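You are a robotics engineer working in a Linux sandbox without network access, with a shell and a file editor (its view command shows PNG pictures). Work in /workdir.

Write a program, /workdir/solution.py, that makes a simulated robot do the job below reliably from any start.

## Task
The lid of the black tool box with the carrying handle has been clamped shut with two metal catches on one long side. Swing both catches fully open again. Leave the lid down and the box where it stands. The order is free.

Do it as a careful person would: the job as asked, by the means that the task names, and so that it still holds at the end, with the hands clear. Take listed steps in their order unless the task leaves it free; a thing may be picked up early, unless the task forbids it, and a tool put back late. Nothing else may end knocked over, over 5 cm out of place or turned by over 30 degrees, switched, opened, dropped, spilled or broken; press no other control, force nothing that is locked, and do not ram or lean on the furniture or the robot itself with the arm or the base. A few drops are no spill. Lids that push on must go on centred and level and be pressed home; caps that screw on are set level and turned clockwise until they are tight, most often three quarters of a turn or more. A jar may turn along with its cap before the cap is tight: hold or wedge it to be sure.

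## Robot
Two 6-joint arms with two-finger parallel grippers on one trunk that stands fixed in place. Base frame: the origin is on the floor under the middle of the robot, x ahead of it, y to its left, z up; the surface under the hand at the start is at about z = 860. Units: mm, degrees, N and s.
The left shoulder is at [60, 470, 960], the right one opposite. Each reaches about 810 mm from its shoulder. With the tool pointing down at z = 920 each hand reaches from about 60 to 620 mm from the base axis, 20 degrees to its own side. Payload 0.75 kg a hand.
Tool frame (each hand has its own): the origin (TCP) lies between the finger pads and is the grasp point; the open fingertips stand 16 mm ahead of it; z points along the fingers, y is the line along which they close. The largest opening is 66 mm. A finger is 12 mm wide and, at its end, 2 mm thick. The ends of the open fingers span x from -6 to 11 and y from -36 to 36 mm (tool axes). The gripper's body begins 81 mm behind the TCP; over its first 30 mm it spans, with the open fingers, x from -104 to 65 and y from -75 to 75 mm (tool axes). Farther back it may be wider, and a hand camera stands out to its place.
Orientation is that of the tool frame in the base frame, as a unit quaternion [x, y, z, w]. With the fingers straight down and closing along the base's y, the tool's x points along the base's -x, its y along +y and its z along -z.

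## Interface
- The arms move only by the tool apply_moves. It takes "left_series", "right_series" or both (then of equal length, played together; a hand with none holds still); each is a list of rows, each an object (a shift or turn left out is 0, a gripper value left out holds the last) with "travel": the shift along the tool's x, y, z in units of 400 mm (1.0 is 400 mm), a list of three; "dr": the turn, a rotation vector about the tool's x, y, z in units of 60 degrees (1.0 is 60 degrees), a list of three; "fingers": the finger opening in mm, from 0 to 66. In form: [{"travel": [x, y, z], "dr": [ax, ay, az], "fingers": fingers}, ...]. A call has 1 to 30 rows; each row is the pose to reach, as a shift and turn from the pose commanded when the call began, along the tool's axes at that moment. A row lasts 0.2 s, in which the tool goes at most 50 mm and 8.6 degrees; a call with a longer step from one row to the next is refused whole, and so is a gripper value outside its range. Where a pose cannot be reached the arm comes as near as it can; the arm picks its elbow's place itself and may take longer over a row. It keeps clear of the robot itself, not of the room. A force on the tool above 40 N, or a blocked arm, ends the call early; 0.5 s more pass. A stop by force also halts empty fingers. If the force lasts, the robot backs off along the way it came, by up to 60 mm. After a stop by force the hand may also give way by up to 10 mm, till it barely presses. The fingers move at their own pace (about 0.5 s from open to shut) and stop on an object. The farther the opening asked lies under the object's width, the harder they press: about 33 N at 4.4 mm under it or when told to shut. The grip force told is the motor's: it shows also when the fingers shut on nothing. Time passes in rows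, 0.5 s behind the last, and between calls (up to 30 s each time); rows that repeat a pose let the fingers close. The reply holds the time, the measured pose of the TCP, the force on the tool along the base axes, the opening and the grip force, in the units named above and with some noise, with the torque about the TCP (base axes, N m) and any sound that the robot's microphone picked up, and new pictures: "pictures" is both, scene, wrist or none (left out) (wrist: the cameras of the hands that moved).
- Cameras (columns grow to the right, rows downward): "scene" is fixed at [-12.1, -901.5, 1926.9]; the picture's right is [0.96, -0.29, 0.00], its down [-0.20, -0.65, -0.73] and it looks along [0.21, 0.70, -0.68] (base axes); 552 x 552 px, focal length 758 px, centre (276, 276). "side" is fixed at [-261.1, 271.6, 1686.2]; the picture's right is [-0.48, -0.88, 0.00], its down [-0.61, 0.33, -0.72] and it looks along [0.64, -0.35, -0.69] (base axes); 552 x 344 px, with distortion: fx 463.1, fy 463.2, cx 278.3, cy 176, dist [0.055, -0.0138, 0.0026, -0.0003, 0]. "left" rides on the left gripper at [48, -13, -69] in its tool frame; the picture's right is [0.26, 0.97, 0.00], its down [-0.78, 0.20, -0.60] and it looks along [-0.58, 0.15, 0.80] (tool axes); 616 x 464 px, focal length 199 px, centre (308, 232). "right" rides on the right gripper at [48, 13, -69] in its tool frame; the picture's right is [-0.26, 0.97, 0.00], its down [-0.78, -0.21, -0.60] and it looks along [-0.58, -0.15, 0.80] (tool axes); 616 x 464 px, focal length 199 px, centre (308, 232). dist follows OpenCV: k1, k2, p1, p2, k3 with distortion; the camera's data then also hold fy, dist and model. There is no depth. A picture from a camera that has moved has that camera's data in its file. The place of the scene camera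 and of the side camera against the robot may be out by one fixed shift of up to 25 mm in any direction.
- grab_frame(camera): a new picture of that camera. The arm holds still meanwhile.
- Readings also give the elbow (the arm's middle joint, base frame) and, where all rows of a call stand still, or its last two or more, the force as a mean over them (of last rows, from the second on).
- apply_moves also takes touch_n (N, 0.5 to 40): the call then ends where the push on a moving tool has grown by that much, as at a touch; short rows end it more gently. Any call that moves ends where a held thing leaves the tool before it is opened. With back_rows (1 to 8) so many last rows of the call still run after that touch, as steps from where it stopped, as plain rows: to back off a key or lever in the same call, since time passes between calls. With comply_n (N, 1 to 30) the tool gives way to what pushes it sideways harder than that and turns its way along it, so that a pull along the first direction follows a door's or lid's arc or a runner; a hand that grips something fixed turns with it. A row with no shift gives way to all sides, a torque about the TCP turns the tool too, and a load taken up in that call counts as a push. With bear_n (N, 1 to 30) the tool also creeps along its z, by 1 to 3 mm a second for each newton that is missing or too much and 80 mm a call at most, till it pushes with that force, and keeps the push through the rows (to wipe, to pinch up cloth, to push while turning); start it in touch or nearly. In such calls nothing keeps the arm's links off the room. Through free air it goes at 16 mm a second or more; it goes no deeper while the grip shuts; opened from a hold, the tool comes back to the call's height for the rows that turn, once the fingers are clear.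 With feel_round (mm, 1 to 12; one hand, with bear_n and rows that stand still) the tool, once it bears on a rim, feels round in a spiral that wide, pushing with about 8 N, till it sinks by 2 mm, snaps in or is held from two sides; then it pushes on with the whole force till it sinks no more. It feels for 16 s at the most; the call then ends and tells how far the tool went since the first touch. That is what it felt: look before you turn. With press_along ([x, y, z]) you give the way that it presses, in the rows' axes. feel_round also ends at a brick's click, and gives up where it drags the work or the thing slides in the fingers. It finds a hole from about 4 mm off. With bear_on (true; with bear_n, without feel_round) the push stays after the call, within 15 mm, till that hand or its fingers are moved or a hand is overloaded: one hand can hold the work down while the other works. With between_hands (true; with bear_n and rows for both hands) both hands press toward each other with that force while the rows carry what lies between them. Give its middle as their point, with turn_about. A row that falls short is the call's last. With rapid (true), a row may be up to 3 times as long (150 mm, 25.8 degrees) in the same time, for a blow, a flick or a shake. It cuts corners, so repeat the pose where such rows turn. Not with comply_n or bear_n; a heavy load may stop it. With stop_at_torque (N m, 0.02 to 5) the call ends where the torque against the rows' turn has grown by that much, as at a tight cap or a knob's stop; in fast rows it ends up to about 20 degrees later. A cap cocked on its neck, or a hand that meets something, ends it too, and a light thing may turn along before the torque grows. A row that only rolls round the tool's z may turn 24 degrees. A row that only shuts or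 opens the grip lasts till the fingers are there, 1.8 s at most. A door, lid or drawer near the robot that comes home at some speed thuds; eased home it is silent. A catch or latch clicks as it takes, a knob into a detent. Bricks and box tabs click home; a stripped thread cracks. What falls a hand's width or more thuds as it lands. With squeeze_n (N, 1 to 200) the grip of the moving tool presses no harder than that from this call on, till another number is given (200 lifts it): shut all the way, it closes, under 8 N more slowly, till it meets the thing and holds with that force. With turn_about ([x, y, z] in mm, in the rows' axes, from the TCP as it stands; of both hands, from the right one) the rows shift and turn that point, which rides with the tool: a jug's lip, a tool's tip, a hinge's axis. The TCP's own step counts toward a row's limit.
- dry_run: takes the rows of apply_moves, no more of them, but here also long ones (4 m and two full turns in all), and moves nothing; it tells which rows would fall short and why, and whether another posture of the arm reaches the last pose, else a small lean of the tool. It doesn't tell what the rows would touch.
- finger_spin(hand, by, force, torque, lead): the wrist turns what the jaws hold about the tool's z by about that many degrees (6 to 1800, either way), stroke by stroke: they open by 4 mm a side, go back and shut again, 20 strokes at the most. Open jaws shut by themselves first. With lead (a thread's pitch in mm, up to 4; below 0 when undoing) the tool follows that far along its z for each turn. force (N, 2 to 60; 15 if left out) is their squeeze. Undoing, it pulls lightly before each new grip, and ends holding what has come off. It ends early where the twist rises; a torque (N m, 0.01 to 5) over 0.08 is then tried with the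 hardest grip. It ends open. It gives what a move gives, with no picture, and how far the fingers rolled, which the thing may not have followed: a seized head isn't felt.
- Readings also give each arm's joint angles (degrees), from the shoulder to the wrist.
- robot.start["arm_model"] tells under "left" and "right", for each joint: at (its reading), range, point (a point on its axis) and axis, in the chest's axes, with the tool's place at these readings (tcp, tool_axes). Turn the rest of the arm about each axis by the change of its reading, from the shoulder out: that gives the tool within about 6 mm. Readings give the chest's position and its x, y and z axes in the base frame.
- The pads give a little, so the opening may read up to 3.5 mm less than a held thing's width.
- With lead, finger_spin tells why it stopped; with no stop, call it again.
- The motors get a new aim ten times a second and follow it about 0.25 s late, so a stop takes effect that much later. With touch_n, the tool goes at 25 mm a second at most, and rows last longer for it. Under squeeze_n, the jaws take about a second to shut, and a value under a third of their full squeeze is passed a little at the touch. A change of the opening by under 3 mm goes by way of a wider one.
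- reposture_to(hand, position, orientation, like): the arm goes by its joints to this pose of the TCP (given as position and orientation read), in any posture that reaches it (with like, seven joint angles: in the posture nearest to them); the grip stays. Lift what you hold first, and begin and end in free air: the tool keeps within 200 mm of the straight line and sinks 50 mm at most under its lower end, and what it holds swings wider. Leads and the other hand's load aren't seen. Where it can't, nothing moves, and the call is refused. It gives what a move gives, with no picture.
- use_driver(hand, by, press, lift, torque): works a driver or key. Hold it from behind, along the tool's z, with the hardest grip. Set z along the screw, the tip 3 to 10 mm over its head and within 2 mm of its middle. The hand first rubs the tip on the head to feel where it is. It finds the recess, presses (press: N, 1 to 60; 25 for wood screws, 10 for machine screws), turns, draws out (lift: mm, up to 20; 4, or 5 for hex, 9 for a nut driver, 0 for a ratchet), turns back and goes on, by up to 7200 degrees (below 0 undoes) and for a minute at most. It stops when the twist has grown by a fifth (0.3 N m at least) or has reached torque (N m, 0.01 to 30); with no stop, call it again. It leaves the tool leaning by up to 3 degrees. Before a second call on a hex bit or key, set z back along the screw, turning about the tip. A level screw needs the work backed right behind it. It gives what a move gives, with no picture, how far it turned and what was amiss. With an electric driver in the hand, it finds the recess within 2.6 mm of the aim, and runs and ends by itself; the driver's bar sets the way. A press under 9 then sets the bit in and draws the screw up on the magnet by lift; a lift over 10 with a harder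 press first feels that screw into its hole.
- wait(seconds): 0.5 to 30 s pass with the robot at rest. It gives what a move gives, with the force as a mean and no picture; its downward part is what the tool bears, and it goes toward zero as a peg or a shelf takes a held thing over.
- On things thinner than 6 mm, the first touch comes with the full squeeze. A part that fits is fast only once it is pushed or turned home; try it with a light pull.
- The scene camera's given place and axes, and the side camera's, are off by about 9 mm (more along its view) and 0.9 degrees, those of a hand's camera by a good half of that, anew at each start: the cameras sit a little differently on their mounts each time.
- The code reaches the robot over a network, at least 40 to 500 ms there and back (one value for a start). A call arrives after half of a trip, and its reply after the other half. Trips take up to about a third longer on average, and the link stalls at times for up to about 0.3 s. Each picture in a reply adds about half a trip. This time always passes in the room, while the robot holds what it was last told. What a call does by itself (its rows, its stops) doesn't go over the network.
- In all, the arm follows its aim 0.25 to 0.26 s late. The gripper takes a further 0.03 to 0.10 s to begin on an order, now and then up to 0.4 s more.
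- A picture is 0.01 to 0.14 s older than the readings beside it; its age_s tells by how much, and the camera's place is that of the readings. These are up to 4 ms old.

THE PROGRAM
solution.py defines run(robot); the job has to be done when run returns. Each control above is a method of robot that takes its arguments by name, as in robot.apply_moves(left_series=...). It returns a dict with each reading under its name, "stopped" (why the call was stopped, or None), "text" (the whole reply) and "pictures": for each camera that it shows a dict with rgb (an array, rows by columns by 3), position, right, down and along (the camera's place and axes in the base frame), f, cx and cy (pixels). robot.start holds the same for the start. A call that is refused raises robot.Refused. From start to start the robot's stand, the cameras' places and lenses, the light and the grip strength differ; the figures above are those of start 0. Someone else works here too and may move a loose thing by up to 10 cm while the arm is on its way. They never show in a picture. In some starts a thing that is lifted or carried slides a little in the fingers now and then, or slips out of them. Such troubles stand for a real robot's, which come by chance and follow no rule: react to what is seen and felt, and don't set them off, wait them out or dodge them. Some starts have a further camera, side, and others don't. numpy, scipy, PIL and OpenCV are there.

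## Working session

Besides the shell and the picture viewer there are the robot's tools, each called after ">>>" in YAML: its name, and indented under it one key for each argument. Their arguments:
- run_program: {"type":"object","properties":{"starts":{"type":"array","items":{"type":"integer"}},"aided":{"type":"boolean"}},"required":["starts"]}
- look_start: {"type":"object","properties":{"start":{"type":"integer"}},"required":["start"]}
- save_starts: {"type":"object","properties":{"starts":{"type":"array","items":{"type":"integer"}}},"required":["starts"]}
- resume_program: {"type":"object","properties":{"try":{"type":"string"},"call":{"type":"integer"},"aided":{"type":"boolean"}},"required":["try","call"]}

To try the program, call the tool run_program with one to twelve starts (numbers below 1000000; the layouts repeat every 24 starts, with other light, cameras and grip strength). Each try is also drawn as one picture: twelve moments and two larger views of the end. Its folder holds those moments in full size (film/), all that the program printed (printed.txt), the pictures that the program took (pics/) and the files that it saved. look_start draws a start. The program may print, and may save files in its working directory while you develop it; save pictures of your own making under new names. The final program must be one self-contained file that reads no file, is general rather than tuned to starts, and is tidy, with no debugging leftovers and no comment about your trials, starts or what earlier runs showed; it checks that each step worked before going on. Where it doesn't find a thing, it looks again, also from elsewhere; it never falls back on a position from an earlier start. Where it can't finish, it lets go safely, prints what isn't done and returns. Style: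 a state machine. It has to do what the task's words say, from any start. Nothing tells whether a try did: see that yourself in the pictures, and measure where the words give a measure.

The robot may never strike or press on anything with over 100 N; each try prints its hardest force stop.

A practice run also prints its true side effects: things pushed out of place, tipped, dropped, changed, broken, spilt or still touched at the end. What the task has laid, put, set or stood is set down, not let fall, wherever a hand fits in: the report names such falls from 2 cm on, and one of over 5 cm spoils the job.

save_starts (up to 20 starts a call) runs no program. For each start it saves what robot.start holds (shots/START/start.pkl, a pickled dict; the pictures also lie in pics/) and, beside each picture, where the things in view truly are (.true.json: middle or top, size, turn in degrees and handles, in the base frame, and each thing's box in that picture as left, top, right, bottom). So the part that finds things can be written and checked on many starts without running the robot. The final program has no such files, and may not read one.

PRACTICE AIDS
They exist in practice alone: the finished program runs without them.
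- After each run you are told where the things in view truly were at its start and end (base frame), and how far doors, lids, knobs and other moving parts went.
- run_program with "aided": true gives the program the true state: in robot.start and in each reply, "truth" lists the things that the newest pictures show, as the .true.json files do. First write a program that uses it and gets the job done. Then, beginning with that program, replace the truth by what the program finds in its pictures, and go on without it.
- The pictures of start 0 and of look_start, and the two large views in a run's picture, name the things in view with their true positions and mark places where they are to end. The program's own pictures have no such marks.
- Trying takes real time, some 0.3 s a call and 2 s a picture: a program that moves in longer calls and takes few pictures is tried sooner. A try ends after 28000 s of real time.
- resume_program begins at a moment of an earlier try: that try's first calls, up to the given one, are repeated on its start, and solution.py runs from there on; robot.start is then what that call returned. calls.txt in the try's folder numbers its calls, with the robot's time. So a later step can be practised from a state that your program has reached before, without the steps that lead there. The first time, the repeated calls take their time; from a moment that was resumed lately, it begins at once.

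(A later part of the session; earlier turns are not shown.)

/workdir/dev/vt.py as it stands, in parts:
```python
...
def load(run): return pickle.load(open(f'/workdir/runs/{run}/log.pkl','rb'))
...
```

```bash
cd /workdir && cat dev/p4_dev.py dev/p5_faults.py dev/p5_keys.py; cat runs/017_start10/out.txt
```

```text
# ======================================================= development logging
import pickle, time
np.set_printoptions(precision=1, suppress=True, linewidth=200)
LOG = []
class Spy:
    def __init__(s, robot): s.r = robot; s.start = robot.start; s.Refused = robot.Refused; s.last = robot.start; LOG.append(dict(tag='start', r=dict(robot.start)))
    def __getattr__(s, name):
        def call(**kw):
            r = getattr(s.r, name)(**kw); s.last = r if 't' in r else s.last
            LOG.append(dict(tag=STATE[0], r=dict(r), kw=kw))
            for l in r['text'].split('\n'):
                if not l.startswith(('t:', 'left_', 'right_', 'chest', 'left joints', 'right joints', 'stops so far', 'taken', 'stopped: no', 'stopped: None')): print('   !', l)
            return r
        return call
STATE = ['']
def truth(r):
    T = {t['name']: t for t in r.get('truth', [])}
    if 'black spares box' not in T: return None
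    b = T['black spares box']; A = turn('z', b['yaw'] + 90)
    if all(n in T for n in CATCH_NAMES):
        p = [np.array(T[n]['pivot']) for n in CATCH_NAMES]; d = p[0] - p[1]
        return Box((p[0] + p[1]) / 2, turn('z', np.degrees(np.arctan2(-d[0], d[1]))), np.array([T[n]['now'] for n in CATCH_NAMES]))
    return Box(np.array(b['centre']) + A @ [-96.5, 0, 44], A, np.array([T[n]['now'] if n in T else np.nan for n in CATCH_NAMES]))
def wrap_state(name):
    f = getattr(Job, name)
    def g(self):
        STATE[0] = name
        return f(self)
    setattr(Job, name, g)
for s_ in State:
    if s_ is not State.END: wrap_state(s_.name.lower())
def f1(a): return '(' + ' '.join('%.1f' % x for x in np.ravel(a)) + ')'
def f0(a): return '(' + ' '.join('%.0f' % x for x in np.ravel(a)) + ')'
_move = Arm.move
def move(self, poses, *a, **kw):
    try: _move(self, poses, *a, **kw)
    finally:
        tb = truth(self.reading); LOG[-1].update(side=self.side, want=poses[-1], sag=self.sag.copy())
        print('%2d %-8s' % (len(LOG) - 1, STATE[0]), self.side[0], 'err', f1(self.tip - poses[-1][0]), 'F', f0(self.read('ft_force')), 'grip %.1f elb %.0f' % (self.opening, self.angles[2]), ('z %.1f' % self.point[2] if STATE[0] == 'steady' else ''), 'true', tb and f1([*tb.origin[:2], tb.yaw, *tb.angles]))
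Arm.move = move
_look = Hand.look
def look(self, search, *a):
    def spy(view, guess, catch):
        seen = search(view, guess, catch); tb = truth(self.reading); tip = seen.from_base(self.tip)
        LOG[-1].update(seen=dict(seen.__dict__, angles=seen.angles.copy()), guess=dict(guess.__dict__, angles=guess.angles.copy()), mount=self.mount, catch=catch, side=self.side, free=np.packbits(view.free))
        print('      tip', f1(tip - hinge(catch)), 'jump', f1(tip - guess.from_base(self.tip)), 'rot', f1(turn_vector(seen.axes @ (tb.axes.T if tb else np.eye(3)))), 'yaw %.1f' % self.box.yaw, 'ang', f1(seen.angles), 'ev %.0f m %.2f %.2f' % (seen.evidence, seen.body_match, seen.catch_match[catch]))
        return seen
    return _look(self, spy, *a)
Hand.look = look
_fm = fit_mount
def fit_mount(picture, eye, axes, opening):
    m = _fm(picture, eye, axes, opening); print('  mount', m and f1([m[0] - eye, turn_vector(m[1] @ axes.T)])); return m
_run = run
def run(robot):
    import contextlib
    try:
        with open('out.txt', 'w') as f, contextlib.redirect_stdout(f): _run(Spy(robot))
    finally:
        pickle.dump(LOG, open('log.pkl', 'wb'))
        for l in open('out.txt'):
            if l[0].isupper() and 'is fully open' not in l: print(l, end='')
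_sf = Arm.set_fingers
def set_fingers(self, *a, **kw):
    n = len(LOG)
    try: _sf(self, *a, **kw)
    finally:
        tb = truth(self.reading)
        if len(LOG) > n: print('%2d %-8s' % (len(LOG) - 1, STATE[0]), self.side[0], 'fingers', f1([self.opening, self.read('gripper_force')]), 'true', tb and f1([*tb.origin[:2], tb.yaw, *tb.angles]))
Arm.set_fingers = set_fingers
FAULT = [None]; COUNT = {}
def nth(name):
    COUNT[name] = COUNT.get(name, 0) + 1; return COUNT[name]
_fm2 = fit_mount
def fit_mount(*a):
    m = _fm2(*a); n = nth('mount')
    return None if FAULT[0] == 3 and n in (1,) else m
_st = search_table
def search_table(*a):
    b = _st(*a); print('  table', f0(b.origin), '%.0f' % b.evidence)
    return replace(b, evidence=0) if FAULT[0] == 3 else b
_sd = Job.steady
def steady(self):
    d = {(7, 1): [-70, 60, 0], (7, 2): [35, 50, 0], (7, 4): [14, -14, 0]}.get((FAULT[0], nth('steady')))
    if d:
        print('FAULT shift', d)
        for h in self.hands: h.box = replace(h.box, origin=h.box.origin + d)
    return _sd(self)
Job.steady = steady
_et = Hand.easy_tilt
Hand.easy_tilt = lambda self, *a, **k: None if FAULT[0] == 8 and self.side == 'right' else _et(self, *a, **k)
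_al = Job.align
def align(self):
    if FAULT[0] == 10 and nth('align') == 1:
        print('FAULT force stop'); h = self.worker; t = turn('x', -20) @ turn('y', -25) @ TOOL_DOWN
        h.move([h.pose(np.array([60, 20, 130.]), t)]); h.move([h.pose(np.array([60, 20, 20.]), t)], 5, touching=True)
    return _al(self)
Job.align = align
_tc = Hand.turn_catch
def turn_catch(self, angle, **o):
    n = nth('turn')
    if (FAULT[0], n) == (10, 2): return _tc(self, 50, **o), setattr(self, 'box', self.box.with_angle(self.catch, 110))
    if (FAULT[0], n) == (10, 3): return _tc(self, 99, **o)
    if (FAULT[0], n) == (11, 2): _tc(self, 70, **o); print('FAULT slip'); self.box = self.box.with_angle(self.catch, 110); return self.move([(self.tip - 45 * self.axes[:, 2], self.axes)], 10, touching=True)
    _tc(self, angle, **o)
    if (FAULT[0], n) in ((10, 6), (11, 4)): raise Trouble('FAULT after turn')
Hand.turn_catch = turn_catch
_ck = Job.check
def check(self):
    if (FAULT[0], nth('check')) == (3, 1): raise Trouble('FAULT check')
    return _ck(self)
Job.check = check
_run2 = run
def run(robot):
    FAULT[0] = {v: k for k, v in KEYS.items()}.get(tuple(round(float(x)) for x in robot.start['pictures']['scene']['position']))
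    _run2(robot)

KEYS = {0: (-12, -902, 1927), 1: (241, -790, 1640), 2: (-319, 280, 1530), 3: (-189, 372, 1650), 4: (279, -757, 1695), 5: (616, -548, 1693), 6: (84, -677, 1664), 7: (415, -452, 1484), 8: (24, -570, 1753), 9: (498, -707, 1705), 10: (50, -669, 1680), 11: (254, -484, 1471), 12: (375, -535, 1778), 13: (-281, 318, 1560), 14: (-374, 646, 1799), 15: (670, -815, 1936), 16: (-85, 312, 1628), 17: (104, -636, 1695), 18: (-209, 388, 1459), 19: (55, -745, 1587), 20: (549, -324, 1544), 21: (601, -676, 1594), 22: (532, -670, 1643), 23: (30, -729, 1579)}
 1 park     l err (-0.5 0.1 -1.1) F (3 -1 -3) grip 66.0 elb 93  true None
  mount (1.1 -1.9 -1.6 1.8 0.2 0.5)
 2 park     r err (1.3 0.2 -2.2) F (12 2 12) grip 66.0 elb 92  true None
  mount (-1.3 -5.1 -2.4 -0.4 -0.1 0.0)
  table (410 89 966) 397
  table (415 96 960) 289
 5 inspect  l err (-4.0 -4.4 0.4) F (-6 11 -10) grip 66.0 elb 92  true (403.0 100.0 -0.0 -0.0 -0.0)
      tip (-101.6 7.0 162.7) jump (12.4 -13.6 2.3) rot (-2.6 2.1 1.5) yaw -0.2 ang (1.0 0.0) ev 411 m 0.76 0.66
 6 inspect  r err (-1.1 0.9 -5.6) F (-6 -23 -14) grip 66.0 elb 56  true (403.0 100.0 -0.0 -0.0 -0.0)
      tip (-105.0 -40.1 147.0) jump (6.1 -16.0 -7.4) rot (-0.7 -4.3 2.7) yaw -0.2 ang (0.0 0.0) ev 465 m 0.77 0.71
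 7 steady   r fingers (0.0 0.5) true (403.0 100.0 -0.0 -0.0 -0.0)
 8 steady   r err (1.7 1.3 0.1) F (-11 -16 -5) grip 0.0 elb 55 z 129.1 true (403.0 100.0 -0.0 -0.0 -0.0)
 9 steady   r err (2.5 -0.3 10.7) F (7 12 15) grip 0.0 elb 67 z 80.7 true (403.0 100.0 -0.0 -0.0 -0.0)
10 steady   r err (2.3 1.1 31.8) F (12 17 26) grip 0.0 elb 70 z 80.4 true (403.0 100.0 -0.0 -0.0 -0.0)
FAULT force stop
11 steady   l err (1.5 1.8 -1.5) F (-15 7 -8) grip 66.0 elb 85 z 128.5 true (403.0 100.0 -0.0 -0.0 -0.0)
   ! stopped in row 16 (left hand): the force on the tool passed its limit at 40 N (the readings are from after the stop); the commanded pose is now the measured one
12 steady   l err (1.8 1.2 79.8) F (-8 5 -6) grip 65.5 elb 95 z 99.8 true (405.0 100.0 -0.7 -0.0 -0.0)
ALIGN: the left hand stopped: stopped in row 16 (left hand): the force on the tool passed its limit at 40 N (the readings are from after the stop); the commanded pose is now the measured one
13 recover  l err (1.0 -0.2 -2.8) F (-0 -0 -10) grip 66.0 elb 89  true (405.0 100.0 -0.7 -0.0 -0.0)
14 recover  l err (0.0 0.4 0.5) F (4 -1 -5) grip 66.0 elb 93  true (405.0 100.0 -0.7 -0.0 -0.0)
15 recover  r err (-3.0 -7.9 43.3) F (-0 -2 -10) grip 0.0 elb 63  true (405.0 100.0 -0.7 -0.0 -0.0)
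16 recover  r fingers (66.0 0.1) true (405.0 100.0 -0.7 -0.0 -0.0)
18 recover  r err (-1.3 -4.2 -12.3) F (6 1 4) grip 66.0 elb 95  true None
  table (411 88 966) 405
  table (416 96 961) 294
21 inspect  l err (-2.7 -1.2 -0.8) F (-7 10 -9) grip 66.0 elb 90  true (405.0 100.0 -0.7 -0.0 -0.0)
      tip (-85.2 46.9 184.9) jump (12.5 -11.9 0.8) rot (-2.9 2.2 1.5) yaw -1.0 ang (0.8 0.0) ev 441 m 0.72 0.78
22 inspect  r err (-14.4 5.1 19.8) F (-4 -21 -15) grip 66.0 elb 56  true (405.0 100.0 -0.7 -0.0 -0.0)
      tip (-104.9 -70.3 196.5) jump (4.5 -15.2 -8.3) rot (-0.9 -4.1 2.5) yaw -1.0 ang (0.8 0.0) ev 484 m 0.78 0.77
23 steady   r fingers (0.0 0.1) true (405.0 100.0 -0.7 -0.0 -0.0)
24 steady   r err (9.8 -1.6 6.2) F (-15 -21 -10) grip 0.0 elb 52 z 135.2 true (405.0 100.0 -0.7 -0.0 -0.0)
25 steady   r err (0.1 -1.0 10.2) F (14 20 8) grip 0.0 elb 67 z 80.2 true (405.0 100.0 -0.7 -0.0 -0.0)
26 steady   r err (1.9 2.7 32.0) F (6 10 22) grip 0.0 elb 70 z 79.9 true (405.0 100.0 -0.7 -0.0 -0.0)
STEADY: the right hand stopped: short of its aim
27 recover  l err (-0.9 1.6 -1.3) F (-10 -1 -14) grip 66.0 elb 93  true (405.0 100.0 -0.7 0.0 0.0)
28 recover  r err (-4.3 -3.6 -54.7) F (-12 -20 -9) grip 0.0 elb 66  true (405.0 100.0 -0.7 -0.0 -0.0)
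29 recover  r fingers (64.6 0.1) true (404.5 99.0 -0.3 -0.0 -0.0)
31 recover  r err (4.4 4.5 9.1) F (-1 0 -10) grip 66.0 elb 90  true None
  table (398 60 966) 330
  table (404 67 959) 304
34 inspect  l err (-4.2 -4.4 0.6) F (-5 12 -10) grip 66.0 elb 96  true (391.5 71.0 0.3 -0.0 -0.0)
      tip (-121.8 21.6 147.6) jump (12.3 -14.0 2.0) rot (-2.4 2.2 1.6) yaw -0.0 ang (1.4 0.0) ev 336 m 0.77 0.65
35 inspect  r err (10.5 -1.4 -31.5) F (-5 -19 -12) grip 66.0 elb 72  true (391.5 71.0 0.3 -0.0 -0.0)
      tip (-114.0 -57.3 106.5) jump (5.5 -15.9 -7.0) rot (-0.7 -4.1 3.1) yaw -0.0 ang (1.8 1.8) ev 320 m 0.81 0.76
36 steady   r fingers (0.0 1.7) true (391.5 71.0 0.3 -0.0 -0.0)
37 steady   r err (0.6 5.0 -13.7) F (-13 -18 -8) grip 0.0 elb 59 z 115.3 true (391.5 71.0 0.3 -0.0 -0.0)
38 steady   r err (-1.0 1.7 10.0) F (12 19 13) grip 0.0 elb 70 z 80.0 true (391.5 71.0 0.3 -0.0 -0.0)
39 steady   r err (0.5 4.3 29.2) F (11 16 32) grip 0.0 elb 73 z 79.7 true (392.5 71.0 0.3 -0.0 -0.0)
40 align    l err (2.0 -0.1 -1.3) F (-7 8 -4) grip 66.0 elb 85  true (392.5 71.0 0.3 -0.0 -0.0)
      tip (-22.5 2.5 107.4) jump (-0.8 2.7 -0.0) rot (-3.0 2.0 1.8) yaw 2.0 ang (0.0 0.0) ev 494 m 0.75 0.73
41 align    l err (-1.2 1.0 -1.6) F (-0 -1 6) grip 66.0 elb 89  true (392.5 71.0 0.3 -0.0 -0.0)
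      tip (-4.7 0.7 65.8) jump (-0.5 -0.3 -0.6) rot (-2.9 1.9 2.0) yaw 0.6 ang (0.0 0.0) ev 389 m 0.66 0.76
42 pinch    l fingers (27.6 12.5) true (392.5 71.0 0.3 0.1 -0.0)
43 unclamp  l err (1.4 0.4 1.0) F (12 -14 7) grip 27.6 elb 93  true (392.5 71.0 0.3 15.9 -0.0)
      tip (-22.1 -0.6 62.3) jump (0.1 -0.9 0.8) rot (-3.1 1.8 2.1) yaw 0.8 ang (16.0 0.0) ev 367 m 0.75 0.84
44 swing    l err (-0.3 1.0 1.0) F (9 -12 6) grip 27.6 elb 100  true (392.5 71.0 0.3 49.6 -0.0)
45 check    l fingers (65.5 0.0) true (392.5 71.0 0.3 49.9 -0.0)
46 check    l err (-1.2 -1.1 -0.7) F (0 0 -10) grip 65.5 elb 97  true (392.5 71.0 0.3 49.9 -0.0)
      tip (-72.1 -0.2 79.2) jump (0.7 -0.0 0.4) rot (-2.6 1.7 2.1) yaw 0.9 ang (50.3 0.0) ev 450 m 0.82 0.74
47 check    l err (-1.1 -1.2 -1.4) F (-6 12 -12) grip 65.5 elb 85  true (392.5 71.0 0.3 50.0 -0.0)
48 check    r err (1.4 2.1 -12.7) F (-0 -1 -10) grip 0.0 elb 65  true (392.5 71.0 0.3 50.1 -0.0)
49 check    r fingers (66.0 0.1) true (392.5 71.0 0.3 50.1 -0.0)
50 inspect  l err (-0.6 -0.4 1.2) F (7 -14 9) grip 65.5 elb 99  true (392.5 71.0 0.3 50.1 -0.0)
      tip (-129.4 39.8 146.4) jump (1.2 0.2 0.3) rot (-2.5 2.0 1.6) yaw 0.8 ang (50.6 0.3) ev 372 m 0.77 0.81
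51 inspect  r err (1.3 5.4 -6.8) F (0 4 -6) grip 66.0 elb 66  true (392.5 71.0 0.3 50.1 -0.0)
      tip (-129.8 -35.8 140.1) jump (-1.4 -1.2 1.8) rot (-0.6 -4.6 2.8) yaw 3.4 ang (49.8 0.4) ev 385 m 0.75 0.71
52 steady   r fingers (0.0 3.0) true (392.5 71.0 0.3 50.1 -0.0)
53 steady   r err (-3.4 2.7 -20.9) F (-15 -20 -10) grip 0.0 elb 57 z 108.1 true (392.5 71.0 0.3 50.1 -0.0)
54 steady   r err (-2.1 2.1 11.5) F (10 17 14) grip 0.0 elb 68 z 81.5 true (392.5 71.0 0.3 50.1 -0.0)
55 steady   r err (-1.1 4.3 36.3) F (4 10 35) grip 0.0 elb 71 z 81.2 true (393.5 72.0 0.3 50.4 -0.0)
56 align    l err (0.7 1.2 1.1) F (-9 13 -6) grip 65.5 elb 96  true (393.5 72.0 0.3 50.5 -0.0)
      tip (-76.4 -0.9 82.8) jump (-3.6 -2.1 0.0) rot (-2.6 1.8 2.2) yaw 0.3 ang (50.9 0.2) ev 473 m 0.85 0.78
57 align    l err (-0.1 0.1 -0.7) F (0 -2 8) grip 65.5 elb 101  true (393.5 72.0 0.3 50.6 -0.0)
      tip (-55.2 -0.1 39.4) jump (-0.5 -0.2 -0.4) rot (-2.7 1.6 2.5) yaw 0.9 ang (51.4 1.6) ev 330 m 0.69 0.61
58 pinch    l fingers (27.4 12.9) true (393.5 73.0 0.3 51.2 -0.0)
59 swing    l err (-0.9 1.3 -0.6) F (-0 -2 8) grip 27.4 elb 109  true (394.0 73.0 -0.0 100.6 -0.0)
60 check    l fingers (66.0 0.0) true (394.0 73.0 -0.0 100.7 -0.0)
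61 check    l err (-0.5 -0.6 -1.2) F (1 0 -10) grip 66.0 elb 106  true (394.0 73.0 -0.0 100.8 -0.0)
      tip (-82.3 1.5 22.3) jump (0.6 -0.7 -0.5) rot (-2.3 1.5 3.0) yaw 1.2 ang (101.7 1.6) ev 350 m 0.74 0.83
62 check    l err (-0.7 0.6 1.6) F (-6 14 -11) grip 66.0 elb 85  true (394.0 73.0 -0.0 101.0 -0.0)
63 check    r err (1.5 1.8 -10.0) F (-0 -2 -11) grip 0.0 elb 63  true (394.0 73.0 -0.0 101.0 -0.0)
64 check    r fingers (65.5 0.1) true (394.0 73.0 -0.0 101.0 -0.0)
65 inspect  l err (-1.0 -1.2 -0.7) F (7 -14 9) grip 66.0 elb 99  true (394.0 73.0 -0.0 101.0 -0.0)
      tip (-129.9 39.6 145.8) jump (1.1 0.8 1.4) rot (-2.6 1.8 2.0) yaw 1.4 ang (101.7 0.0) ev 385 m 0.76 0.90
66 inspect  r err (2.0 4.3 -4.5) F (1 2 -8) grip 65.5 elb 66  true (394.0 73.0 -0.0 101.0 -0.0)
      tip (-129.5 -37.2 138.9) jump (-1.8 -1.4 -1.5) rot (-0.5 -4.4 3.1) yaw 3.1 ang (102.0 0.0) ev 416 m 0.79 0.68
67 steady   r fingers (0.0 16.6) true (394.0 73.0 -0.0 101.0 -0.0)
68 steady   r err (-0.4 5.1 -8.5) F (-6 -8 -1) grip 0.0 elb 57 z 120.5 true (394.0 73.0 -0.0 101.0 -0.0)
69 steady   r err (-1.5 2.0 10.4) F (12 19 13) grip 0.0 elb 70 z 80.4 true (394.0 73.0 -0.0 101.1 -0.0)
   ! stopped in row 8 (right hand): the force on the tool passed its limit at 40 N (the readings are from after the stop); the commanded pose is now the measured one
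70 steady   r err (1.3 4.8 48.6) F (0 0 1) grip 0.0 elb 73 z 84.3 true (394.5 73.0 0.3 101.3 -0.0)
STEADY: the right hand stopped: stopped in row 8 (right hand): the force on the tool passed its limit at 40 N (the readings are from after the stop); the commanded pose is now the measured one
71 recover  l err (-1.4 -1.2 1.0) F (-10 -2 -14) grip 66.0 elb 92  true (394.5 73.0 0.3 101.3 -0.0)
72 recover  r err (-2.1 -1.7 25.7) F (-1 -2 -10) grip 0.0 elb 66  true (394.5 73.0 0.3 101.3 -0.0)
73 recover  r fingers (66.0 0.1) true (394.5 73.0 0.3 101.3 -0.0)
75 recover  r err (-1.6 -3.7 1.0) F (7 -0 2) grip 66.0 elb 93  true None
  table (401 61 966) 398
  table (405 69 960) 299
78 inspect  l err (0.8 -1.8 -4.1) F (-7 13 -9) grip 66.0 elb 88  true (394.5 73.0 0.3 101.3 -0.0)
      tip (-96.3 9.3 158.7) jump (12.8 -13.8 2.9) rot (-2.7 1.9 1.6) yaw 0.0 ang (101.8 0.0) ev 450 m 0.74 0.88
79 inspect  r err (-7.0 5.6 0.4) F (-6 -21 -14) grip 66.0 elb 60  true (394.5 73.0 0.3 101.3 -0.0)
      tip (-111.6 -35.5 153.4) jump (5.3 -16.1 -7.0) rot (-0.7 -4.2 2.6) yaw 0.0 ang (101.5 0.0) ev 425 m 0.77 0.75
80 steady   r fingers (0.0 0.1) true (394.5 73.0 0.3 101.3 -0.0)
81 steady   r err (0.9 -0.6 -1.0) F (-16 -19 -10) grip 0.0 elb 57 z 128.0 true (394.5 73.0 0.3 101.3 -0.0)
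82 steady   r err (0.1 0.7 10.1) F (7 10 18) grip 0.0 elb 69 z 80.1 true (394.5 73.0 0.3 101.4 -0.0)
83 steady   r err (0.9 4.7 43.5) F (10 16 31) grip 0.0 elb 74 z 79.5 true (394.5 73.0 0.3 101.5 0.0)
84 align    l err (0.4 1.3 -0.8) F (2 -3 8) grip 66.0 elb 106  true (394.5 73.0 0.3 101.6 -0.0)
      tip (-86.3 -0.5 22.7) jump (-1.8 -1.8 -0.4) rot (-2.3 1.4 2.8) yaw 0.3 ang (102.4 0.0) ev 353 m 0.73 0.87
85 align    l err (0.9 0.6 -0.1) F (1 -2 8) grip 66.0 elb 109  true (394.5 73.0 0.3 101.7 -0.0)
      tip (-66.1 -0.3 -17.1) jump (-1.2 -0.9 0.5) rot (-2.5 1.2 2.9) yaw 1.5 ang (102.3 0.0) ev 463 m 0.83 0.67
86 pinch    l fingers (25.9 12.7) true (394.0 73.0 -0.0 101.7 -0.0)
87 swing    l err (-1.3 -0.3 3.0) F (-4 -1 13) grip 25.4 elb 110  true (394.0 73.0 -0.0 110.0 -0.0)
88 check    l fingers (65.3 0.1) true (394.0 73.0 -0.0 110.0 -0.0)
89 check    l err (-0.2 -0.7 -0.9) F (1 1 -11) grip 65.3 elb 107  true (394.0 73.0 -0.0 110.0 -0.0)
      tip (-77.0 1.0 6.2) jump (0.9 0.1 0.2) rot (-2.5 1.3 3.1) yaw 1.6 ang (110.3 0.0) ev 447 m 0.81 0.83
90 check    l err (-0.8 -0.9 1.7) F (-7 14 -11) grip 65.3 elb 85  true (394.0 73.0 -0.0 110.0 -0.0)
91 check    r err (-1.1 0.1 0.3) F (-1 -2 -10) grip 0.0 elb 66  true (394.0 73.0 -0.0 110.0 -0.0)
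92 check    r fingers (65.8 0.2) true (394.0 73.0 -0.0 110.0 -0.0)
93 inspect  l err (-0.5 -0.1 -0.1) F (8 -14 10) grip 65.3 elb 93  true (394.0 73.0 -0.0 110.0 -0.0)
      tip (-108.5 25.7 160.3) jump (2.1 0.8 0.3) rot (-2.8 1.9 1.7) yaw 1.5 ang (109.9 0.0) ev 465 m 0.78 0.91
94 inspect  r err (-0.2 0.9 1.0) F (-4 -22 -14) grip 65.8 elb 58  true (394.0 73.0 -0.0 110.0 -0.0)
      tip (-108.9 -24.8 161.0) jump (1.2 -0.7 -0.0) rot (-0.7 -4.4 2.7) yaw 2.9 ang (109.8 0.0) ev 437 m 0.76 0.76
95 steady   l fingers (0.0 7.8) true (394.0 73.0 -0.0 110.0 -0.0)
96 steady   l err (1.2 0.9 2.8) F (-14 10 -6) grip 0.0 elb 88 z 131.8 true (394.0 73.0 -0.0 110.0 -0.0)
97 steady   l err (2.5 0.8 17.8) F (4 -3 24) grip 0.0 elb 98 z 87.8 true (395.0 72.0 -0.0 110.0 -0.0)
98 steady   l err (2.5 0.8 18.9) F (10 -5 26) grip 0.0 elb 98 z 87.8 true (395.0 72.0 -0.0 110.0 -0.0)
99 align    r err (0.9 -0.0 -1.4) F (-7 -15 -3) grip 65.8 elb 56  true (395.0 72.0 -0.0 110.0 -0.0)
      tip (-26.9 -0.4 102.7) jump (-0.3 2.8 -1.5) rot (-1.3 -4.4 3.4) yaw 2.6 ang (115.0 0.0) ev 359 m 0.77 0.77
100 align    r err (-0.7 0.4 -1.5) F (1 5 8) grip 65.8 elb 60  true (395.0 72.0 -0.0 110.0 -0.0)
      tip (-3.7 -0.6 66.5) jump (0.0 -1.0 0.0) rot (-1.6 -4.2 3.8) yaw 0.7 ang (115.0 0.0) ev 349 m 0.72 0.74
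101 pinch    r fingers (28.8 12.2) true (395.0 72.0 -0.0 110.0 0.1)
102 unclamp  r err (-0.1 0.7 1.2) F (10 28 6) grip 28.6 elb 64  true (395.0 72.0 -0.0 110.0 16.1)
      tip (-23.0 0.2 63.1) jump (0.1 -0.4 0.7) rot (-1.6 -4.3 3.9) yaw 1.1 ang (111.1 16.1) ev 248 m 0.72 0.63
103 swing    r err (-9.6 4.5 3.5) F (-9 3 10) grip 26.9 elb 82  true (395.5 72.0 0.3 110.0 110.0)
SWING: FAULT after turn
104 check    r fingers (66.0 0.1) true (395.5 72.0 0.3 110.0 110.0)
105 check    r err (2.2 -0.5 2.8) F (1 -2 -10) grip 66.0 elb 82  true (395.5 72.0 0.3 110.0 110.0)
      tip (-81.3 -8.4 9.3) jump (1.6 -3.4 2.6) rot (-0.9 -5.4 4.9) yaw 1.2 ang (109.4 108.6) ev 417 m 0.76 0.74
106 check    r err (-1.0 0.7 -1.8) F (-5 -22 -12) grip 66.0 elb 60  true (395.0 72.0 0.7 110.0 110.0)
107 check    l err (-0.1 0.2 -2.2) F (-1 -1 -11) grip 0.0 elb 91  true (395.0 72.0 0.7 110.0 110.0)
108 check    l fingers (66.0 0.0) true (395.0 72.0 0.7 110.0 110.0)
109 inspect  r err (-0.4 -0.3 1.1) F (1 1 -8) grip 66.0 elb 56  true (395.0 72.0 0.7 110.0 110.0)
      tip (-112.8 -19.7 161.4) jump (-2.4 5.5 0.3) rot (-0.5 -4.6 2.1) yaw 2.6 ang (109.2 109.1) ev 464 m 0.78 0.92
110 inspect  l err (-2.6 -1.1 -0.9) F (3 -0 -9) grip 66.0 elb 93  true (395.0 72.0 0.7 110.0 110.0)
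      tip (-112.6 25.7 160.5) jump (-0.0 1.8 1.4) rot (-2.8 1.5 1.3) yaw 0.1 ang (109.1 109.6) ev 442 m 0.76 0.89
111 finish   r err (-1.1 -2.9 2.2) F (-8 2 -9) grip 66.0 elb 92  true (395.0 72.0 0.7 110.0 110.0)
112 finish   l err (-3.5 -1.1 3.5) F (-10 -2 -14) grip 66.0 elb 93  true None
The left catch is fully open.
The right catch is fully open.
```

```bash
cd /workdir && python3 -c "
import pickle,numpy as np
L=pickle.load(open('runs/017_start10/log.pkl','rb'))
for k in list(range(9,17))+[25,26,27,28]+list(range(68,73)):
    r=L[k]['r']
    print(k,L[k]['tag'],L[k].get('side'),r['left_position'],r['left_ft_force'],r['right_position'],r['right_ft_force'], r['stopped'])
print(L[12]['r']['text'])
"; cat dev/p1_vision.py
```

```text
9 steady right [298.8, 191.8, 1134.1] [-2.1, 3.6, -0.1] [453.2, 31.6, 1059.0] [7.2, 11.8, 15.1] None
10 steady right [298.9, 191.7, 1134.1] [-1.0, 3.5, 0.0] [452.8, 32.9, 1058.5] [12.1, 17.1, 25.6] None
11 steady left [460.5, 215.4, 1097.7] [-14.7, 7.3, -8.3] [452.5, 32.7, 1058.5] [9.0, 11.8, 22.4] None
12 steady left [460.3, 214.9, 1069.0] [-7.9, 4.9, -5.9] [452.9, 32.1, 1058.6] [0.6, 1.0, 0.1] stopped in row 16 (left hand): the force on the tool passed its limit at 40 N (the readings are from after the stop); the commanded pose is now the measured one
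13 recover left [454.5, 220.2, 1107.6] [-0.4, -0.5, -10.4] [452.9, 32.1, 1058.7] [-0.5, -1.3, -1.1] None
14 recover left [293.9, 470.3, 1156.6] [4.1, -1.2, -4.6] [452.9, 32.0, 1058.7] [-0.9, -1.8, -0.2] None
15 recover right [293.6, 470.5, 1157.3] [5.0, -0.2, -3.5] [440.1, 17.0, 1159.0] [-0.3, -1.7, -10.1] None
16 recover None [293.5, 470.5, 1157.7] [5.1, -1.4, -4.0] [438.1, 17.8, 1161.0] [3.9, 8.6, -2.5] None
25 steady right [318.6, 231.9, 1157.7] [-1.3, 2.6, -0.5] [451.2, 29.2, 1059.4] [14.2, 19.7, 8.1] None
26 steady right [318.7, 231.8, 1157.7] [-1.7, 2.7, -0.7] [452.8, 32.7, 1058.9] [6.4, 10.1, 21.5] None
27 recover left [293.1, 471.4, 1154.7] [-10.2, -1.0, -13.7] [452.8, 32.8, 1058.9] [4.8, 6.6, 21.2] None
28 recover right [293.4, 471.6, 1155.3] [-8.7, -0.9, -9.8] [439.4, 22.1, 1062.6] [-12.5, -20.3, -8.6] None
68 steady right [257.0, 200.7, 1114.2] [3.0, -5.0, 1.6] [441.8, 12.4, 1098.6] [-5.9, -8.1, -1.0] None
69 steady right [257.0, 200.8, 1114.3] [3.0, -5.3, 1.0] [440.7, 9.0, 1058.3] [11.7, 19.4, 13.1] None
70 steady right [256.9, 200.9, 1114.4] [-1.3, 3.7, -4.3] [443.2, 11.5, 1062.0] [0.3, 0.4, 1.3] stopped in row 8 (right hand): the force on the tool passed its limit at 40 N (the readings are from after the stop); the commanded pose is now the measured one
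71 recover left [292.6, 468.6, 1157.0] [-9.6, -1.7, -13.5] [443.3, 11.3, 1061.0] [1.0, -0.6, 1.7] None
72 recover right [292.8, 468.8, 1157.6] [-9.9, -1.1, -11.4] [432.7, 1.7, 1141.9] [-1.0, -2.0, -10.1] None
t: 52.3
left_position: [460.3, 214.9, 1069.0]
left_orientation: [-0.051, 0.951, -0.204, 0.228]
left_ft_force: [-7.9, 4.9, -5.9]
left_moment: [-0.25, -0.34, 0.0]
left_gripper_width: 65.5
left_gripper_force: 0.0
left_joint angles: [30.5, 0.2, 0.0, 95.2, 6.4, 49.5, 33.9]
left_elbow: [111.9, 439.0, 1260.0]
right_position: [452.9, 32.1, 1058.6]
right_orientation: [0.06, 0.889, 0.309, 0.332]
right_ft_force: [0.6, 1.0, 0.1]
right_moment: [-0.03, 0.15, -0.05]
right_gripper_width: 0.0
right_gripper_force: 0.0
right_joint angles: [56.2, 25.5, 0.0, 70.0, -24.9, 34.4, 78.0]
right_elbow: [161.9, -317.8, 1204.9]
left joints allow a turn about the tool's z of: [210.0, -140.0]
chest position: [-0.1, -0.3, 960.1]
chest axes: [[1.0, -0.0001, 0.0001], [0.0001, 1.0, 0.0001], [-0.0001, -0.0001, 1.0]]
stops so far: 1, the hardest at 40 N
stopped in row 16 (left hand): the force on the tool passed its limit at 40 N (the readings are from after the stop); the commanded pose is now the measured one
# ------------------------------------------------------------------ the box
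TABLE_Z = 860.0
HINGE_HEIGHT = 105.0
BODY_MIDDLE = 96.5
# Rounded rings round the body and the lid: z, half depth, half length, radius.
BODY_RINGS = ((-104.5, 81.1, 141.7, 9.0), (18.2, 88.1, 148.9, 13.0), (61.6, 85.7, 147.2, 12.7),
              (70.4, 82.3, 143.6, 13.5), (73.8, 65.7, 137.7, 20.0))
BODY_CORE = np.array([[14.0, -141.0, -100.0], [179.0, 141.0, 69.0]])
CATCH_Y = (84.0, -84.0)
CATCH_NAMES = ("left catch", "right catch")
FULLY_OPEN = 110.0
# The plates of a shut catch (lowest and highest corner), measured from the middle of its hinge.
LEVER = np.array([[0.0, -13.8, 0.0], [0.0, 13.8, 76.9]])
FLAP = np.array([[-0.8, -13.8, 76.9], [29.3, 13.8, 76.9]])
TAB = np.array([[-10.7, -11.0, 64.8], [-0.8, 11.0, 64.8]])
HOLD = np.array([-3.0, 0.0, 68.0])   # where the fingers pinch it

# ----------------------------------------------------------------- the hands
# Outline of one finger as its camera sees it: tool x, y from the pad, tool z.
FINGER_EDGES = np.array([[[-10.1, 1.1, -25.0], [-0.7, 0.0, 16.0]],
                         [[-0.7, 0.0, 16.0], [9.2, 0.0, 16.0]],
                         [[9.2, 1.0, 16.0], [15.5, 8.8, -10.0]]])
# Cross-sections of a finger, with a margin: tool z, least x, most x, thickness.
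FINGER_SECTIONS = ((18.0, -2.0, 10.5, 3.5), (-10.0, -9.0, 17.0, 11.5),
                   (-28.0, -13.0, 22.0, 19.0), (-36.0, -30.0, 25.0, 32.0), (-70.0, -60.0, 20.0, 44.0))
# The point between the fingertips that takes hold of a catch, in the tool frame.
TIP = np.array([4.0, 0.0, 6.0])

BODY = -1   # part number of the body's edges; the catches have 0 and 1


def turn(axis, degrees):
    return Rotation.from_euler(axis, degrees, degrees=True).as_matrix()


def turn_by(vector):
    return Rotation.from_rotvec(vector, degrees=True).as_matrix()


def turn_vector(matrix):
    return Rotation.from_matrix(matrix).as_rotvec(degrees=True)


def unit(vectors):
    return vectors / np.maximum(np.linalg.norm(vectors, axis=-1, keepdims=True), 1e-9)


@dataclass
class Box:
    """Pose of the box, the angles of its catches, and how well a picture bears them out."""
    origin: np.ndarray
    axes: np.ndarray
    angles: np.ndarray
    evidence: float = 0.0
    body_match: float = 0.0
    catch_match: tuple = (0.0, 0.0)

    @property
    def yaw(self):
        return np.degrees(np.arctan2(-self.axes[0, 1], self.axes[1, 1]))

    def to_base(self, points):
        return np.asarray(points) @ self.axes.T + self.origin

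    def from_base(self, points):
        return (np.asarray(points) - self.origin) @ self.axes

    def with_angle(self, catch, angle):
        return replace(self, angles=np.where(np.arange(2) == catch, angle, self.angles))


def standing_box(x, y, yaw, angles):
    return Box(np.array([x, y, TABLE_Z + HINGE_HEIGHT]), turn("z", yaw), angles)


class View:
    """One picture with its camera, and the edges in it."""
    DIRECTIONS = 16

    def __init__(self, picture, eye=None, axes=None):
        rgb = np.ascontiguousarray(picture["rgb"])
        self.focal = np.array([picture["f"], picture.get("fy", picture["f"])], float)
        self.centre = np.array([picture["cx"], picture["cy"]]) - 0.5
        if picture.get("dist") is not None:
            lens = np.vstack([np.c_[np.diag(self.focal), self.centre], [0, 0, 1]])
            rgb = cv2.undistort(rgb, lens, np.asarray(picture["dist"], float))
        self.eye = np.array(picture["position"], float) if eye is None else eye
        self.axes = camera_axes(picture) if axes is None else axes
        self.rgb = cv2.GaussianBlur(rgb.astype(np.float32), (0, 0), 0.7)
        self.dim = 0.15 * float(np.percentile(self.rgb, 90)) + 2.0
        self.free = np.zeros(rgb.shape[:2], np.uint8)
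        self.free[4:-4, 4:-4] = 1
        self._maps = {}

    def project(self, points):
        seen = (points - self.eye) @ self.axes
        return seen[..., :2] / np.maximum(seen[..., 2:], 1.0) * self.focal + self.centre

    def edges(self, points, tangents):
        """Pixels, normals and pixels per millimetre of short pieces of edge."""
        pixels = self.project(points)
        run = self.project(points + tangents) - pixels
        return pixels, unit(run[..., ::-1] * [1, -1]), np.linalg.norm(run, axis=-1)

    def hide(self, points):
        """Ignore what lies behind the convex hull of these points."""
        hull = cv2.convexHull(np.round(self.project(points)).astype(np.int32))
        cv2.fillConvexPoly(self.free, hull, 0)

    def _cells(self, pixels):
        cells = np.clip(pixels + 0.5, 0, np.array(self.free.shape[::-1]) - 1).astype(np.intp)
        return cells[..., 1], cells[..., 0]

    def shows(self, pixels):
        return self.free[self._cells(pixels)] > 0

    def _edge_maps(self, reach):
        """For each direction, the nearness of [any edge, an edge from black to bright]."""
        if reach not in self._maps:
            level = np.log(self.rgb + self.dim)
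            slope = np.stack([cv2.Sobel(level, -1, 1, 0), cv2.Sobel(level, -1, 0, 1)], -1) / 8
            size = np.linalg.norm(slope, axis=-1) + 1e-6
            near = cv2.getStructuringElement(cv2.MORPH_ELLIPSE, (reach | 1, reach | 1))
            maps = np.zeros((2, self.DIRECTIONS) + self.free.shape, np.float32)
            for k in range(self.DIRECTIONS):
                angle = 2 * np.pi * k / self.DIRECTIONS
                rise = slope @ np.float32([np.cos(angle), np.sin(angle)])
                aligned = np.clip((abs(rise) / size - 0.88) / 0.08, 0, 1)
                kinds = ((np.clip((abs(rise) - 0.012) / 0.035, 0, 1) * aligned).max(-1),
                         np.clip((rise[..., 0] - 0.02) / 0.06, 0, 1) * aligned[..., 0])
                for kind, found in enumerate(kinds):
                    found = cv2.GaussianBlur(found * self.free, (0, 0), 0.6)
                    maps[kind, k] = cv2.GaussianBlur(cv2.dilate(found, near), (0, 0), 0.3 + reach / 2)
            self._maps[reach] = maps
        return self._maps[reach]

    def match(self, pixels, normals, outline, reach=0):
        """0 to 1: is there such an edge within about `reach` pixels?"""
        direction = np.arctan2(normals[..., 1], normals[..., 0]) / (2 * np.pi)
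        direction = np.round(direction * self.DIRECTIONS).astype(np.intp) % self.DIRECTIONS
        return self._edge_maps(reach)[(outline.astype(np.intp), direction, *self._cells(pixels))]

    def nearest_edges(self, pixels, normals, outline, reach):
        """The likeliest edge across each pixel, and its strength from 0 to 1."""
        offsets = np.arange(-reach - 1.5, reach + 1.6, 0.5)
        lines = pixels[:, None] + offsets[:, None] * normals[:, None]
        colours = np.stack([map_coordinates(self.rgb[..., c], [lines[..., 1], lines[..., 0]],
                                            order=1, mode="nearest") for c in range(3)], -1)
        rise = (colours[:, 4:] - colours[:, :-4]) / 2
        rise = np.where(outline[:, None], rise[..., 0], np.sqrt((rise ** 2).mean(-1)))
        before, peak, after = rise[:, :-2], rise[:, 1:-1], rise[:, 2:]
        contrast = peak / (colours[:, 3:-3].mean(-1) + self.dim)
        strength = np.tanh(np.maximum(contrast - 0.012, 0) / np.where(outline, 0.12, 0.06)[:, None])
        strength *= (peak >= before) & (peak > after)
        offsets = offsets[3:-3]
        best = np.arange(len(pixels)), (strength * np.exp(-0.5 * (offsets / reach) ** 2)).argmax(1)
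        bend = np.maximum(2 * peak[best] - before[best] - after[best], 1e-6)
        offset = offsets[best[1]] + np.clip(0.25 * (after[best] - before[best]) / bend, -0.5, 0.5)
        found = pixels + offset[:, None] * normals
        return found, strength[best] * self.shows(found)


def camera_axes(picture):
    return Rotation.from_matrix(np.array([picture[k] for k in ("right", "down", "along")]).T).as_matrix()


# ---------------------------------------------------------- the wire model
def body_points():
    points = []
    for z, depth, length, radius in BODY_RINGS:
        for quarter, (sx, sy) in enumerate(((1, 1), (-1, 1), (-1, -1), (1, -1))):
            for angle in np.radians(np.linspace(0, 90, 6) + 90 * quarter):
                points.append([BODY_MIDDLE + sx * (depth - radius) + radius * np.cos(angle),
                               sy * (length - radius) + radius * np.sin(angle), z])
    return np.array(points)


def catch_lines():
    """The side edges of each plate, and the free ends of flap and tab."""
    lines = [[[low[0], y, low[2]], [high[0], y, high[2]]]
             for low, high in (LEVER, FLAP, TAB) for y in (low[1], high[1])]
    lines += [[corner, corner * [1, -1, 1]] for corner in (FLAP[0], FLAP[1], TAB[0])]
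    return np.array(lines)


def pieces(lines, spacing):
    """Cut lines into short pieces: their middles, directions and lengths."""
    runs = lines[:, 1] - lines[:, 0]
    lengths = np.linalg.norm(runs, axis=1)
    counts = np.maximum(np.round(lengths / spacing), 1).astype(int)
    line = np.repeat(np.arange(len(lines)), counts)
    share = np.concatenate([(np.arange(n) + 0.5) / n for n in counts])
    return lines[line, 0] + runs[line] * share[:, None], unit(runs)[line], (lengths / counts)[line]


BODY_POINTS = body_points()
CATCH_PIECES = pieces(catch_lines(), 2.5)


def behind(block, eye, points):
    """Which points does the block hide from the eye?"""
    rays = points - eye
    crossings = (block - eye)[:, None] / np.where(abs(rays) < 1e-9, 1e-9, rays)
    enter, leave = crossings.min(0).max(1), crossings.max(0).min(1)
    return (enter <= leave) & (enter < 0.999) & (leave > 0)


def hinge(catch):
    return np.array([0.0, CATCH_Y[catch], 0.0])


def hold_at(angle):
    return turn("y", -angle) @ HOLD


def outline_pieces(eye):
    """The body's outline, but for the foot of walls seen edge-on: these mirror the table."""
    away = unit(eye - np.clip(eye, BODY_POINTS.min(0), BODY_POINTS.max(0)))
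    across = unit(np.cross([1, 1, 0], away))
    rays = (BODY_POINTS - eye) @ np.array([across, np.cross(away, across), away]).T
    flat = rays[:, :2] / np.maximum(-rays[:, 2:], 1.0)
    rim = BODY_POINTS[cv2.convexHull(np.float32(flat), clockwise=True, returnPoints=False)[:, 0]]
    points, tangents, lengths = pieces(np.stack([rim, np.roll(rim, -1, 0)], 1), 6.0)
    facing = abs((np.cross(tangents, [0, 0, 1]) * unit(eye - points)).sum(1))
    plain = (points[:, 2] > 1 - HINGE_HEIGHT) | (facing > 0.2)
    return points[plain], tangents[plain], lengths[plain]


class Wires:
    """The pieces of edge that can be seen of a box from one place, in the box frame."""

    def __init__(self, box, eye):
        eye = box.from_base(eye)
        frames = [(turn("y", -angle), hinge(catch)) for catch, angle in enumerate(box.angles)]
        points, tangents, lengths = CATCH_PIECES
        groups = [outline_pieces(eye)] + [(points @ axes.T + at, tangents @ axes.T, lengths) for axes, at in frames]
        points, tangents, lengths = map(np.concatenate, zip(*groups))
        parts = np.repeat([BODY, 0, 1], [len(group[0]) for group in groups])
        seen = (parts == BODY) | ~behind(BODY_CORE, eye, points)
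        for (axes, at), plate in itertools.product(frames, (LEVER, FLAP, TAB)):
            seen &= ~behind(plate, (eye - at) @ axes, (points - at) @ axes)
        self.points, self.tangents = points[seen], tangents[seen]
        self.lengths, self.parts = lengths[seen], parts[seen]
        self.outline = self.parts == BODY

    def in_view(self, view, box):
        """Pixels, normals and shown lengths (pixels) of the pieces."""
        pixels, normals, scale = view.edges(box.to_base(self.points), self.tangents @ box.axes.T)
        return pixels, normals, np.minimum(scale, 2.0) * self.lengths * view.shows(pixels)


# --------------------------------------------------------------- the fitting
CHANCE_MATCH = 0.35   # edges that match less than this count against a fit
FAIR_MATCH = 0.5      # a part whose edges match more than this counts as seen


def rate(view, box):
    """The box with the measures of how well the picture bears it out."""
    wires = Wires(box, view.eye)
    pixels, normals, lengths = wires.in_view(view, box)
    match = view.match(pixels, normals, wires.outline)

    def share(part, least):
        shown = lengths * (wires.parts == part)
        return float(match @ shown / max(shown.sum(), least))

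    return replace(box, evidence=float((match - CHANCE_MATCH) @ lengths),
                   body_match=share(BODY, 150), catch_match=(share(0, 60), share(1, 60)))


def fit_box(view, box, prior, slack, reaches):
    """Draw the model onto the nearest edges; slack is the prior's error in height, tilt and yaw."""
    height, tilt, yaw = slack
    stiffness = np.array([100, 100, height, tilt, tilt, yaw, 3, 3], float) ** -2
    for reach in reaches:
        wires = Wires(box, view.eye)
        pixels, normals, lengths = wires.in_view(view, box)
        found, strength = view.nearest_edges(pixels, normals, wires.outline, reach)
        errors = ((found - pixels) * normals).sum(1)
        points = box.to_base(wires.points)
        motions = list(np.eye(3)) + [np.radians(np.cross(axis, points - box.origin)) for axis in np.eye(3)]
        opening = np.radians(np.cross(-box.axes[:, 1], points - box.origin))
        motions += [opening * (wires.parts == catch)[:, None] for catch in range(2)]
        slopes = np.array([((view.project(points + 0.01 * m) - pixels) * normals).sum(1) / 0.01
                           for m in motions])
        scale = view.focal[0] / np.linalg.norm(points - view.eye, axis=1)
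        variance = (reach / 4) ** 2 + (np.where(wires.outline, 0.5, 0.15) * scale) ** 2
        weights = strength * np.minimum(lengths / 6, 1) / variance / (1 + errors ** 2 / (4 * variance)) ** 2
        pull = np.r_[prior.origin - box.origin, turn_vector(prior.axes @ box.axes.T), 0, 0]
        step = np.linalg.solve((slopes * weights) @ slopes.T + np.diag(stiffness),
                               slopes @ (weights * errors) + stiffness * pull)
        box = Box(box.origin + step[:3], turn_by(step[3:6]) @ box.axes,
                  np.clip(box.angles + step[6:] * (box.angles > 0), 0, FULLY_OPEN + 5))
    return rate(view, box)


def candidates(view, guesses, spread, step, yaws, reach, count):
    """The best distinct poses among level shifts and turns of the guesses."""
    line = np.arange(-spread, spread + 0.1, step)
    shifts = np.array([[x, y, 0.0] for x in line for y in line])
    found = []
    for guess, yaw in itertools.product(guesses, yaws):
        box = replace(guess, axes=turn("z", yaw) @ guess.axes)
        wires = Wires(box, view.eye)
        few = slice(None, None, 3)
        pixels, normals, scale = view.edges(box.to_base(wires.points[few]) + shifts[:, None],
                                            wires.tangents[few] @ box.axes.T)
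        lengths = np.minimum(scale, 2.0) * wires.lengths[few] * view.shows(pixels)
        lengths *= np.where(wires.outline[few], 1.0, 0.4)
        scores = ((view.match(pixels, normals, wires.outline[few], reach) - CHANCE_MATCH) * lengths).sum(1)
        found += [(scores[k], replace(box, origin=box.origin + shifts[k])) for k in np.argsort(-scores)[:12]]
    chosen = []
    for _, box in sorted(found, key=lambda item: -item[0]):
        if all(np.linalg.norm(box.origin - other.origin) + 2 * abs(box.yaw - other.yaw) > 2.5 * step
               for other in chosen):
            chosen.append(box)
            if len(chosen) == count:
                break
    return chosen


def likeliest(boxes):
    return max(boxes, key=lambda box: box.evidence)


def read_angle(view, box, catch):
    """Try every angle of a catch and keep the one that the picture shows, if it shows one."""
    trials = [rate(view, box.with_angle(catch, angle)) for angle in np.arange(0, FULLY_OPEN + 1, 2.0)]
    return likeliest([box] + [trial for trial in trials if trial.catch_match[catch] > FAIR_MATCH])


def search_table(view, angles):
    """Look for the box in a fixed camera's picture, anywhere on the table before the robot."""
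    guesses = [standing_box(x, y, 0, angles) for x in range(270, 511, 120) for y in range(-420, 421, 120)]
    return likeliest(fit_box(view, box, box, (15, 1.5, 15), (8, 5, 5, 3, 2))
                     for box in candidates(view, guesses, 56, 8, range(-42, 43, 6), 6, 12))


def search_near(view, guess, catch):
    """Look for the box in a hand's picture, up to about 14 cm from the guess."""
    slack = (15, 4, 30)
    best = rate(view, guess)
    for spread, step, yaws, reach in ((140, 10, range(-30, 31, 6), 12), (24, 4, range(-4, 5, 2), 6)):
        levels = [replace(best, origin=best.origin + [0, 0, 1.2 * step * k]) for k in range(-2, 3)]
        fits = [fit_box(view, box, guess, slack, (16, 16, 12, 12, 8, 8, 5, 3, 2))
                for level in levels for box in candidates(view, [level], spread, step, yaws, reach, 4)]
        best = fit_box(view, read_angle(view, likeliest([best] + fits), catch), guess, slack, (5, 3, 3, 2, 2))
    return best


def follow(view, guess, catch):
    """Fit the box in a hand's picture, up to about 1 cm from the guess."""
    slack = (4, 0.7, 1.5)
    fits = [fit_box(view, box, guess, slack, reaches)
            for box in [guess] + candidates(view, [guess], 12, 1.5, (-1.5, 0, 1.5), 4, 5)
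            for reaches in ((14, 10, 8, 6, 4, 3, 2), (6, 4, 3, 2))]
    return fit_box(view, read_angle(view, likeliest(fits), catch), guess, slack, (4, 3, 2, 2))


def follow_pull(view, guess, catch):
    """Fit the box after a pull on a catch, where the box may have come along instead."""
    pulled = guess.angles[catch]
    guesses = [replace(guess, origin=guess.to_base((hold_at(pulled) - hold_at(angle)) * [1, 0, 0])).with_angle(catch, angle)
               for angle in np.linspace(0, pulled, 4)]
    return likeliest(follow(view, box, catch) for box in guesses)


def fit_mount(picture, eye, axes, opening):
    """Place and axes of a hand's camera in the tool frame, from the open fingers; None if unsure."""
    view = View(picture, eye, axes)
    finger = FINGER_EDGES + [0, opening / 2, 0]
    lines = np.concatenate([finger, finger[:, ::-1] * [1, -1, 1]])
    share = np.linspace(0.15, 0.85, 10)[:, None]
    points = np.concatenate([a + (b - a) * share for a, b in lines])
    tangents = np.repeat(unit(lines[:, 1] - lines[:, 0]), len(share), axis=0)
    outline = np.ones(len(points), bool)

    def moved(error):
        return (points - eye - error[:3]) @ turn_by(error[3:]) + eye

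    shifts = np.array(list(itertools.product(np.arange(-16, 16.1, 1.6), repeat=3)))
    pixels, normals, _ = view.edges(points - shifts[:, None], tangents)
    error = np.r_[shifts[view.match(pixels, normals, outline, 3).sum(1).argmax()], 0, 0, 0]
    for reach in (6, 4, 2):
        pixels, normals, _ = view.edges(moved(error), tangents)
        found, strength = view.nearest_edges(pixels, normals, outline, reach)

        def misfit(trial):
            return np.r_[((view.project(moved(trial)) - found) * normals).sum(1) * strength / 0.5,
                         trial[:3] / 5, trial[3:] / 0.4]

        error = least_squares(misfit, error, loss="soft_l1").x
    good = (abs(misfit(error)[:-6]) < 2) & (strength > 0.5)
    if good.reshape(len(lines), -1).mean(1).min() < 0.6:
        return None
    return eye + error[:3], turn_by(error[3:]) @ axes
```

```bash
cd /workdir && grep -h '   !' runs/*/out.txt | sed 's/row [0-9]*/row N/' | cut -c1-260 | sort | uniq -c | sort -rn | head -30; grep -n -B3 -A12 'FAULT slip' runs/017_start11/out.txt
```

```text
      5    ! stopped in row N (left hand): the held thing left the tool; the commanded pose is now the measured one
      3    ! stopped in row N (right hand): the force on the tool passed its limit at 40 N (the readings are from after the stop); the commanded pose is now the measured one
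      2    ! stopped in row N (left hand): the force on the tool passed its limit at 40 N (the readings are from after the stop); the commanded pose is now the measured one
      1    ! heard: click
20-14 unclamp  l err (-0.0 0.5 1.5) F (12 -14 6) grip 27.4 elb 88  true (405.0 51.0 -0.0 16.4 -0.0)
21-      tip (-22.8 -0.3 60.0) jump (0.7 -1.0 0.5) rot (-4.2 1.7 -1.6) yaw 1.6 ang (16.4 0.0) ev 335 m 0.74 0.79
22-15 swing    l err (-2.2 0.9 0.5) F (0 1 8) grip 27.6 elb 100  true (405.0 51.0 -0.0 70.8 -0.0)
23:FAULT slip
24-16 swing    l err (3.8 -2.8 -12.8) F (15 -13 -15) grip 27.3 elb 97  true (387.0 56.5 4.8 42.7 -0.0)
25-17 check    l fingers (65.9 0.1) true (387.0 56.5 4.8 42.5 0.0)
26-18 check    l err (-2.1 -1.4 0.4) F (1 -0 -8) grip 65.9 elb 92  true (387.0 56.0 4.8 42.6 -0.0)
27-      tip (-80.1 3.7 103.8) jump (23.0 -2.8 1.6) rot (-3.9 2.2 -3.0) yaw 1.5 ang (112.5 0.0) ev 222 m 0.81 0.20
28-CHECK: the left catch is not where it was expected
29-19 recover  l err (-0.8 -0.2 0.7) F (1 0 -9) grip 65.9 elb 85  true (387.0 56.0 4.8 42.7 -0.0)
30-20 recover  l err (-0.3 1.2 -0.3) F (-9 -2 -12) grip 65.9 elb 93  true (387.0 56.0 4.8 42.8 -0.0)
31-21 recover  r err (0.1 -0.7 0.3) F (-2 -1 -9) grip 0.0 elb 63  true (388.0 54.5 5.5 43.2 -0.0)
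32-22 recover  r fingers (65.5 0.0) true (388.0 54.5 5.5 43.2 -0.0)
33-23 recover  r err (-1.2 -3.0 -2.2) F (12 2 9) grip 65.5 elb 93  true None
34-  table (387 23 977) 228
35-  table (395 41 968) 241
```

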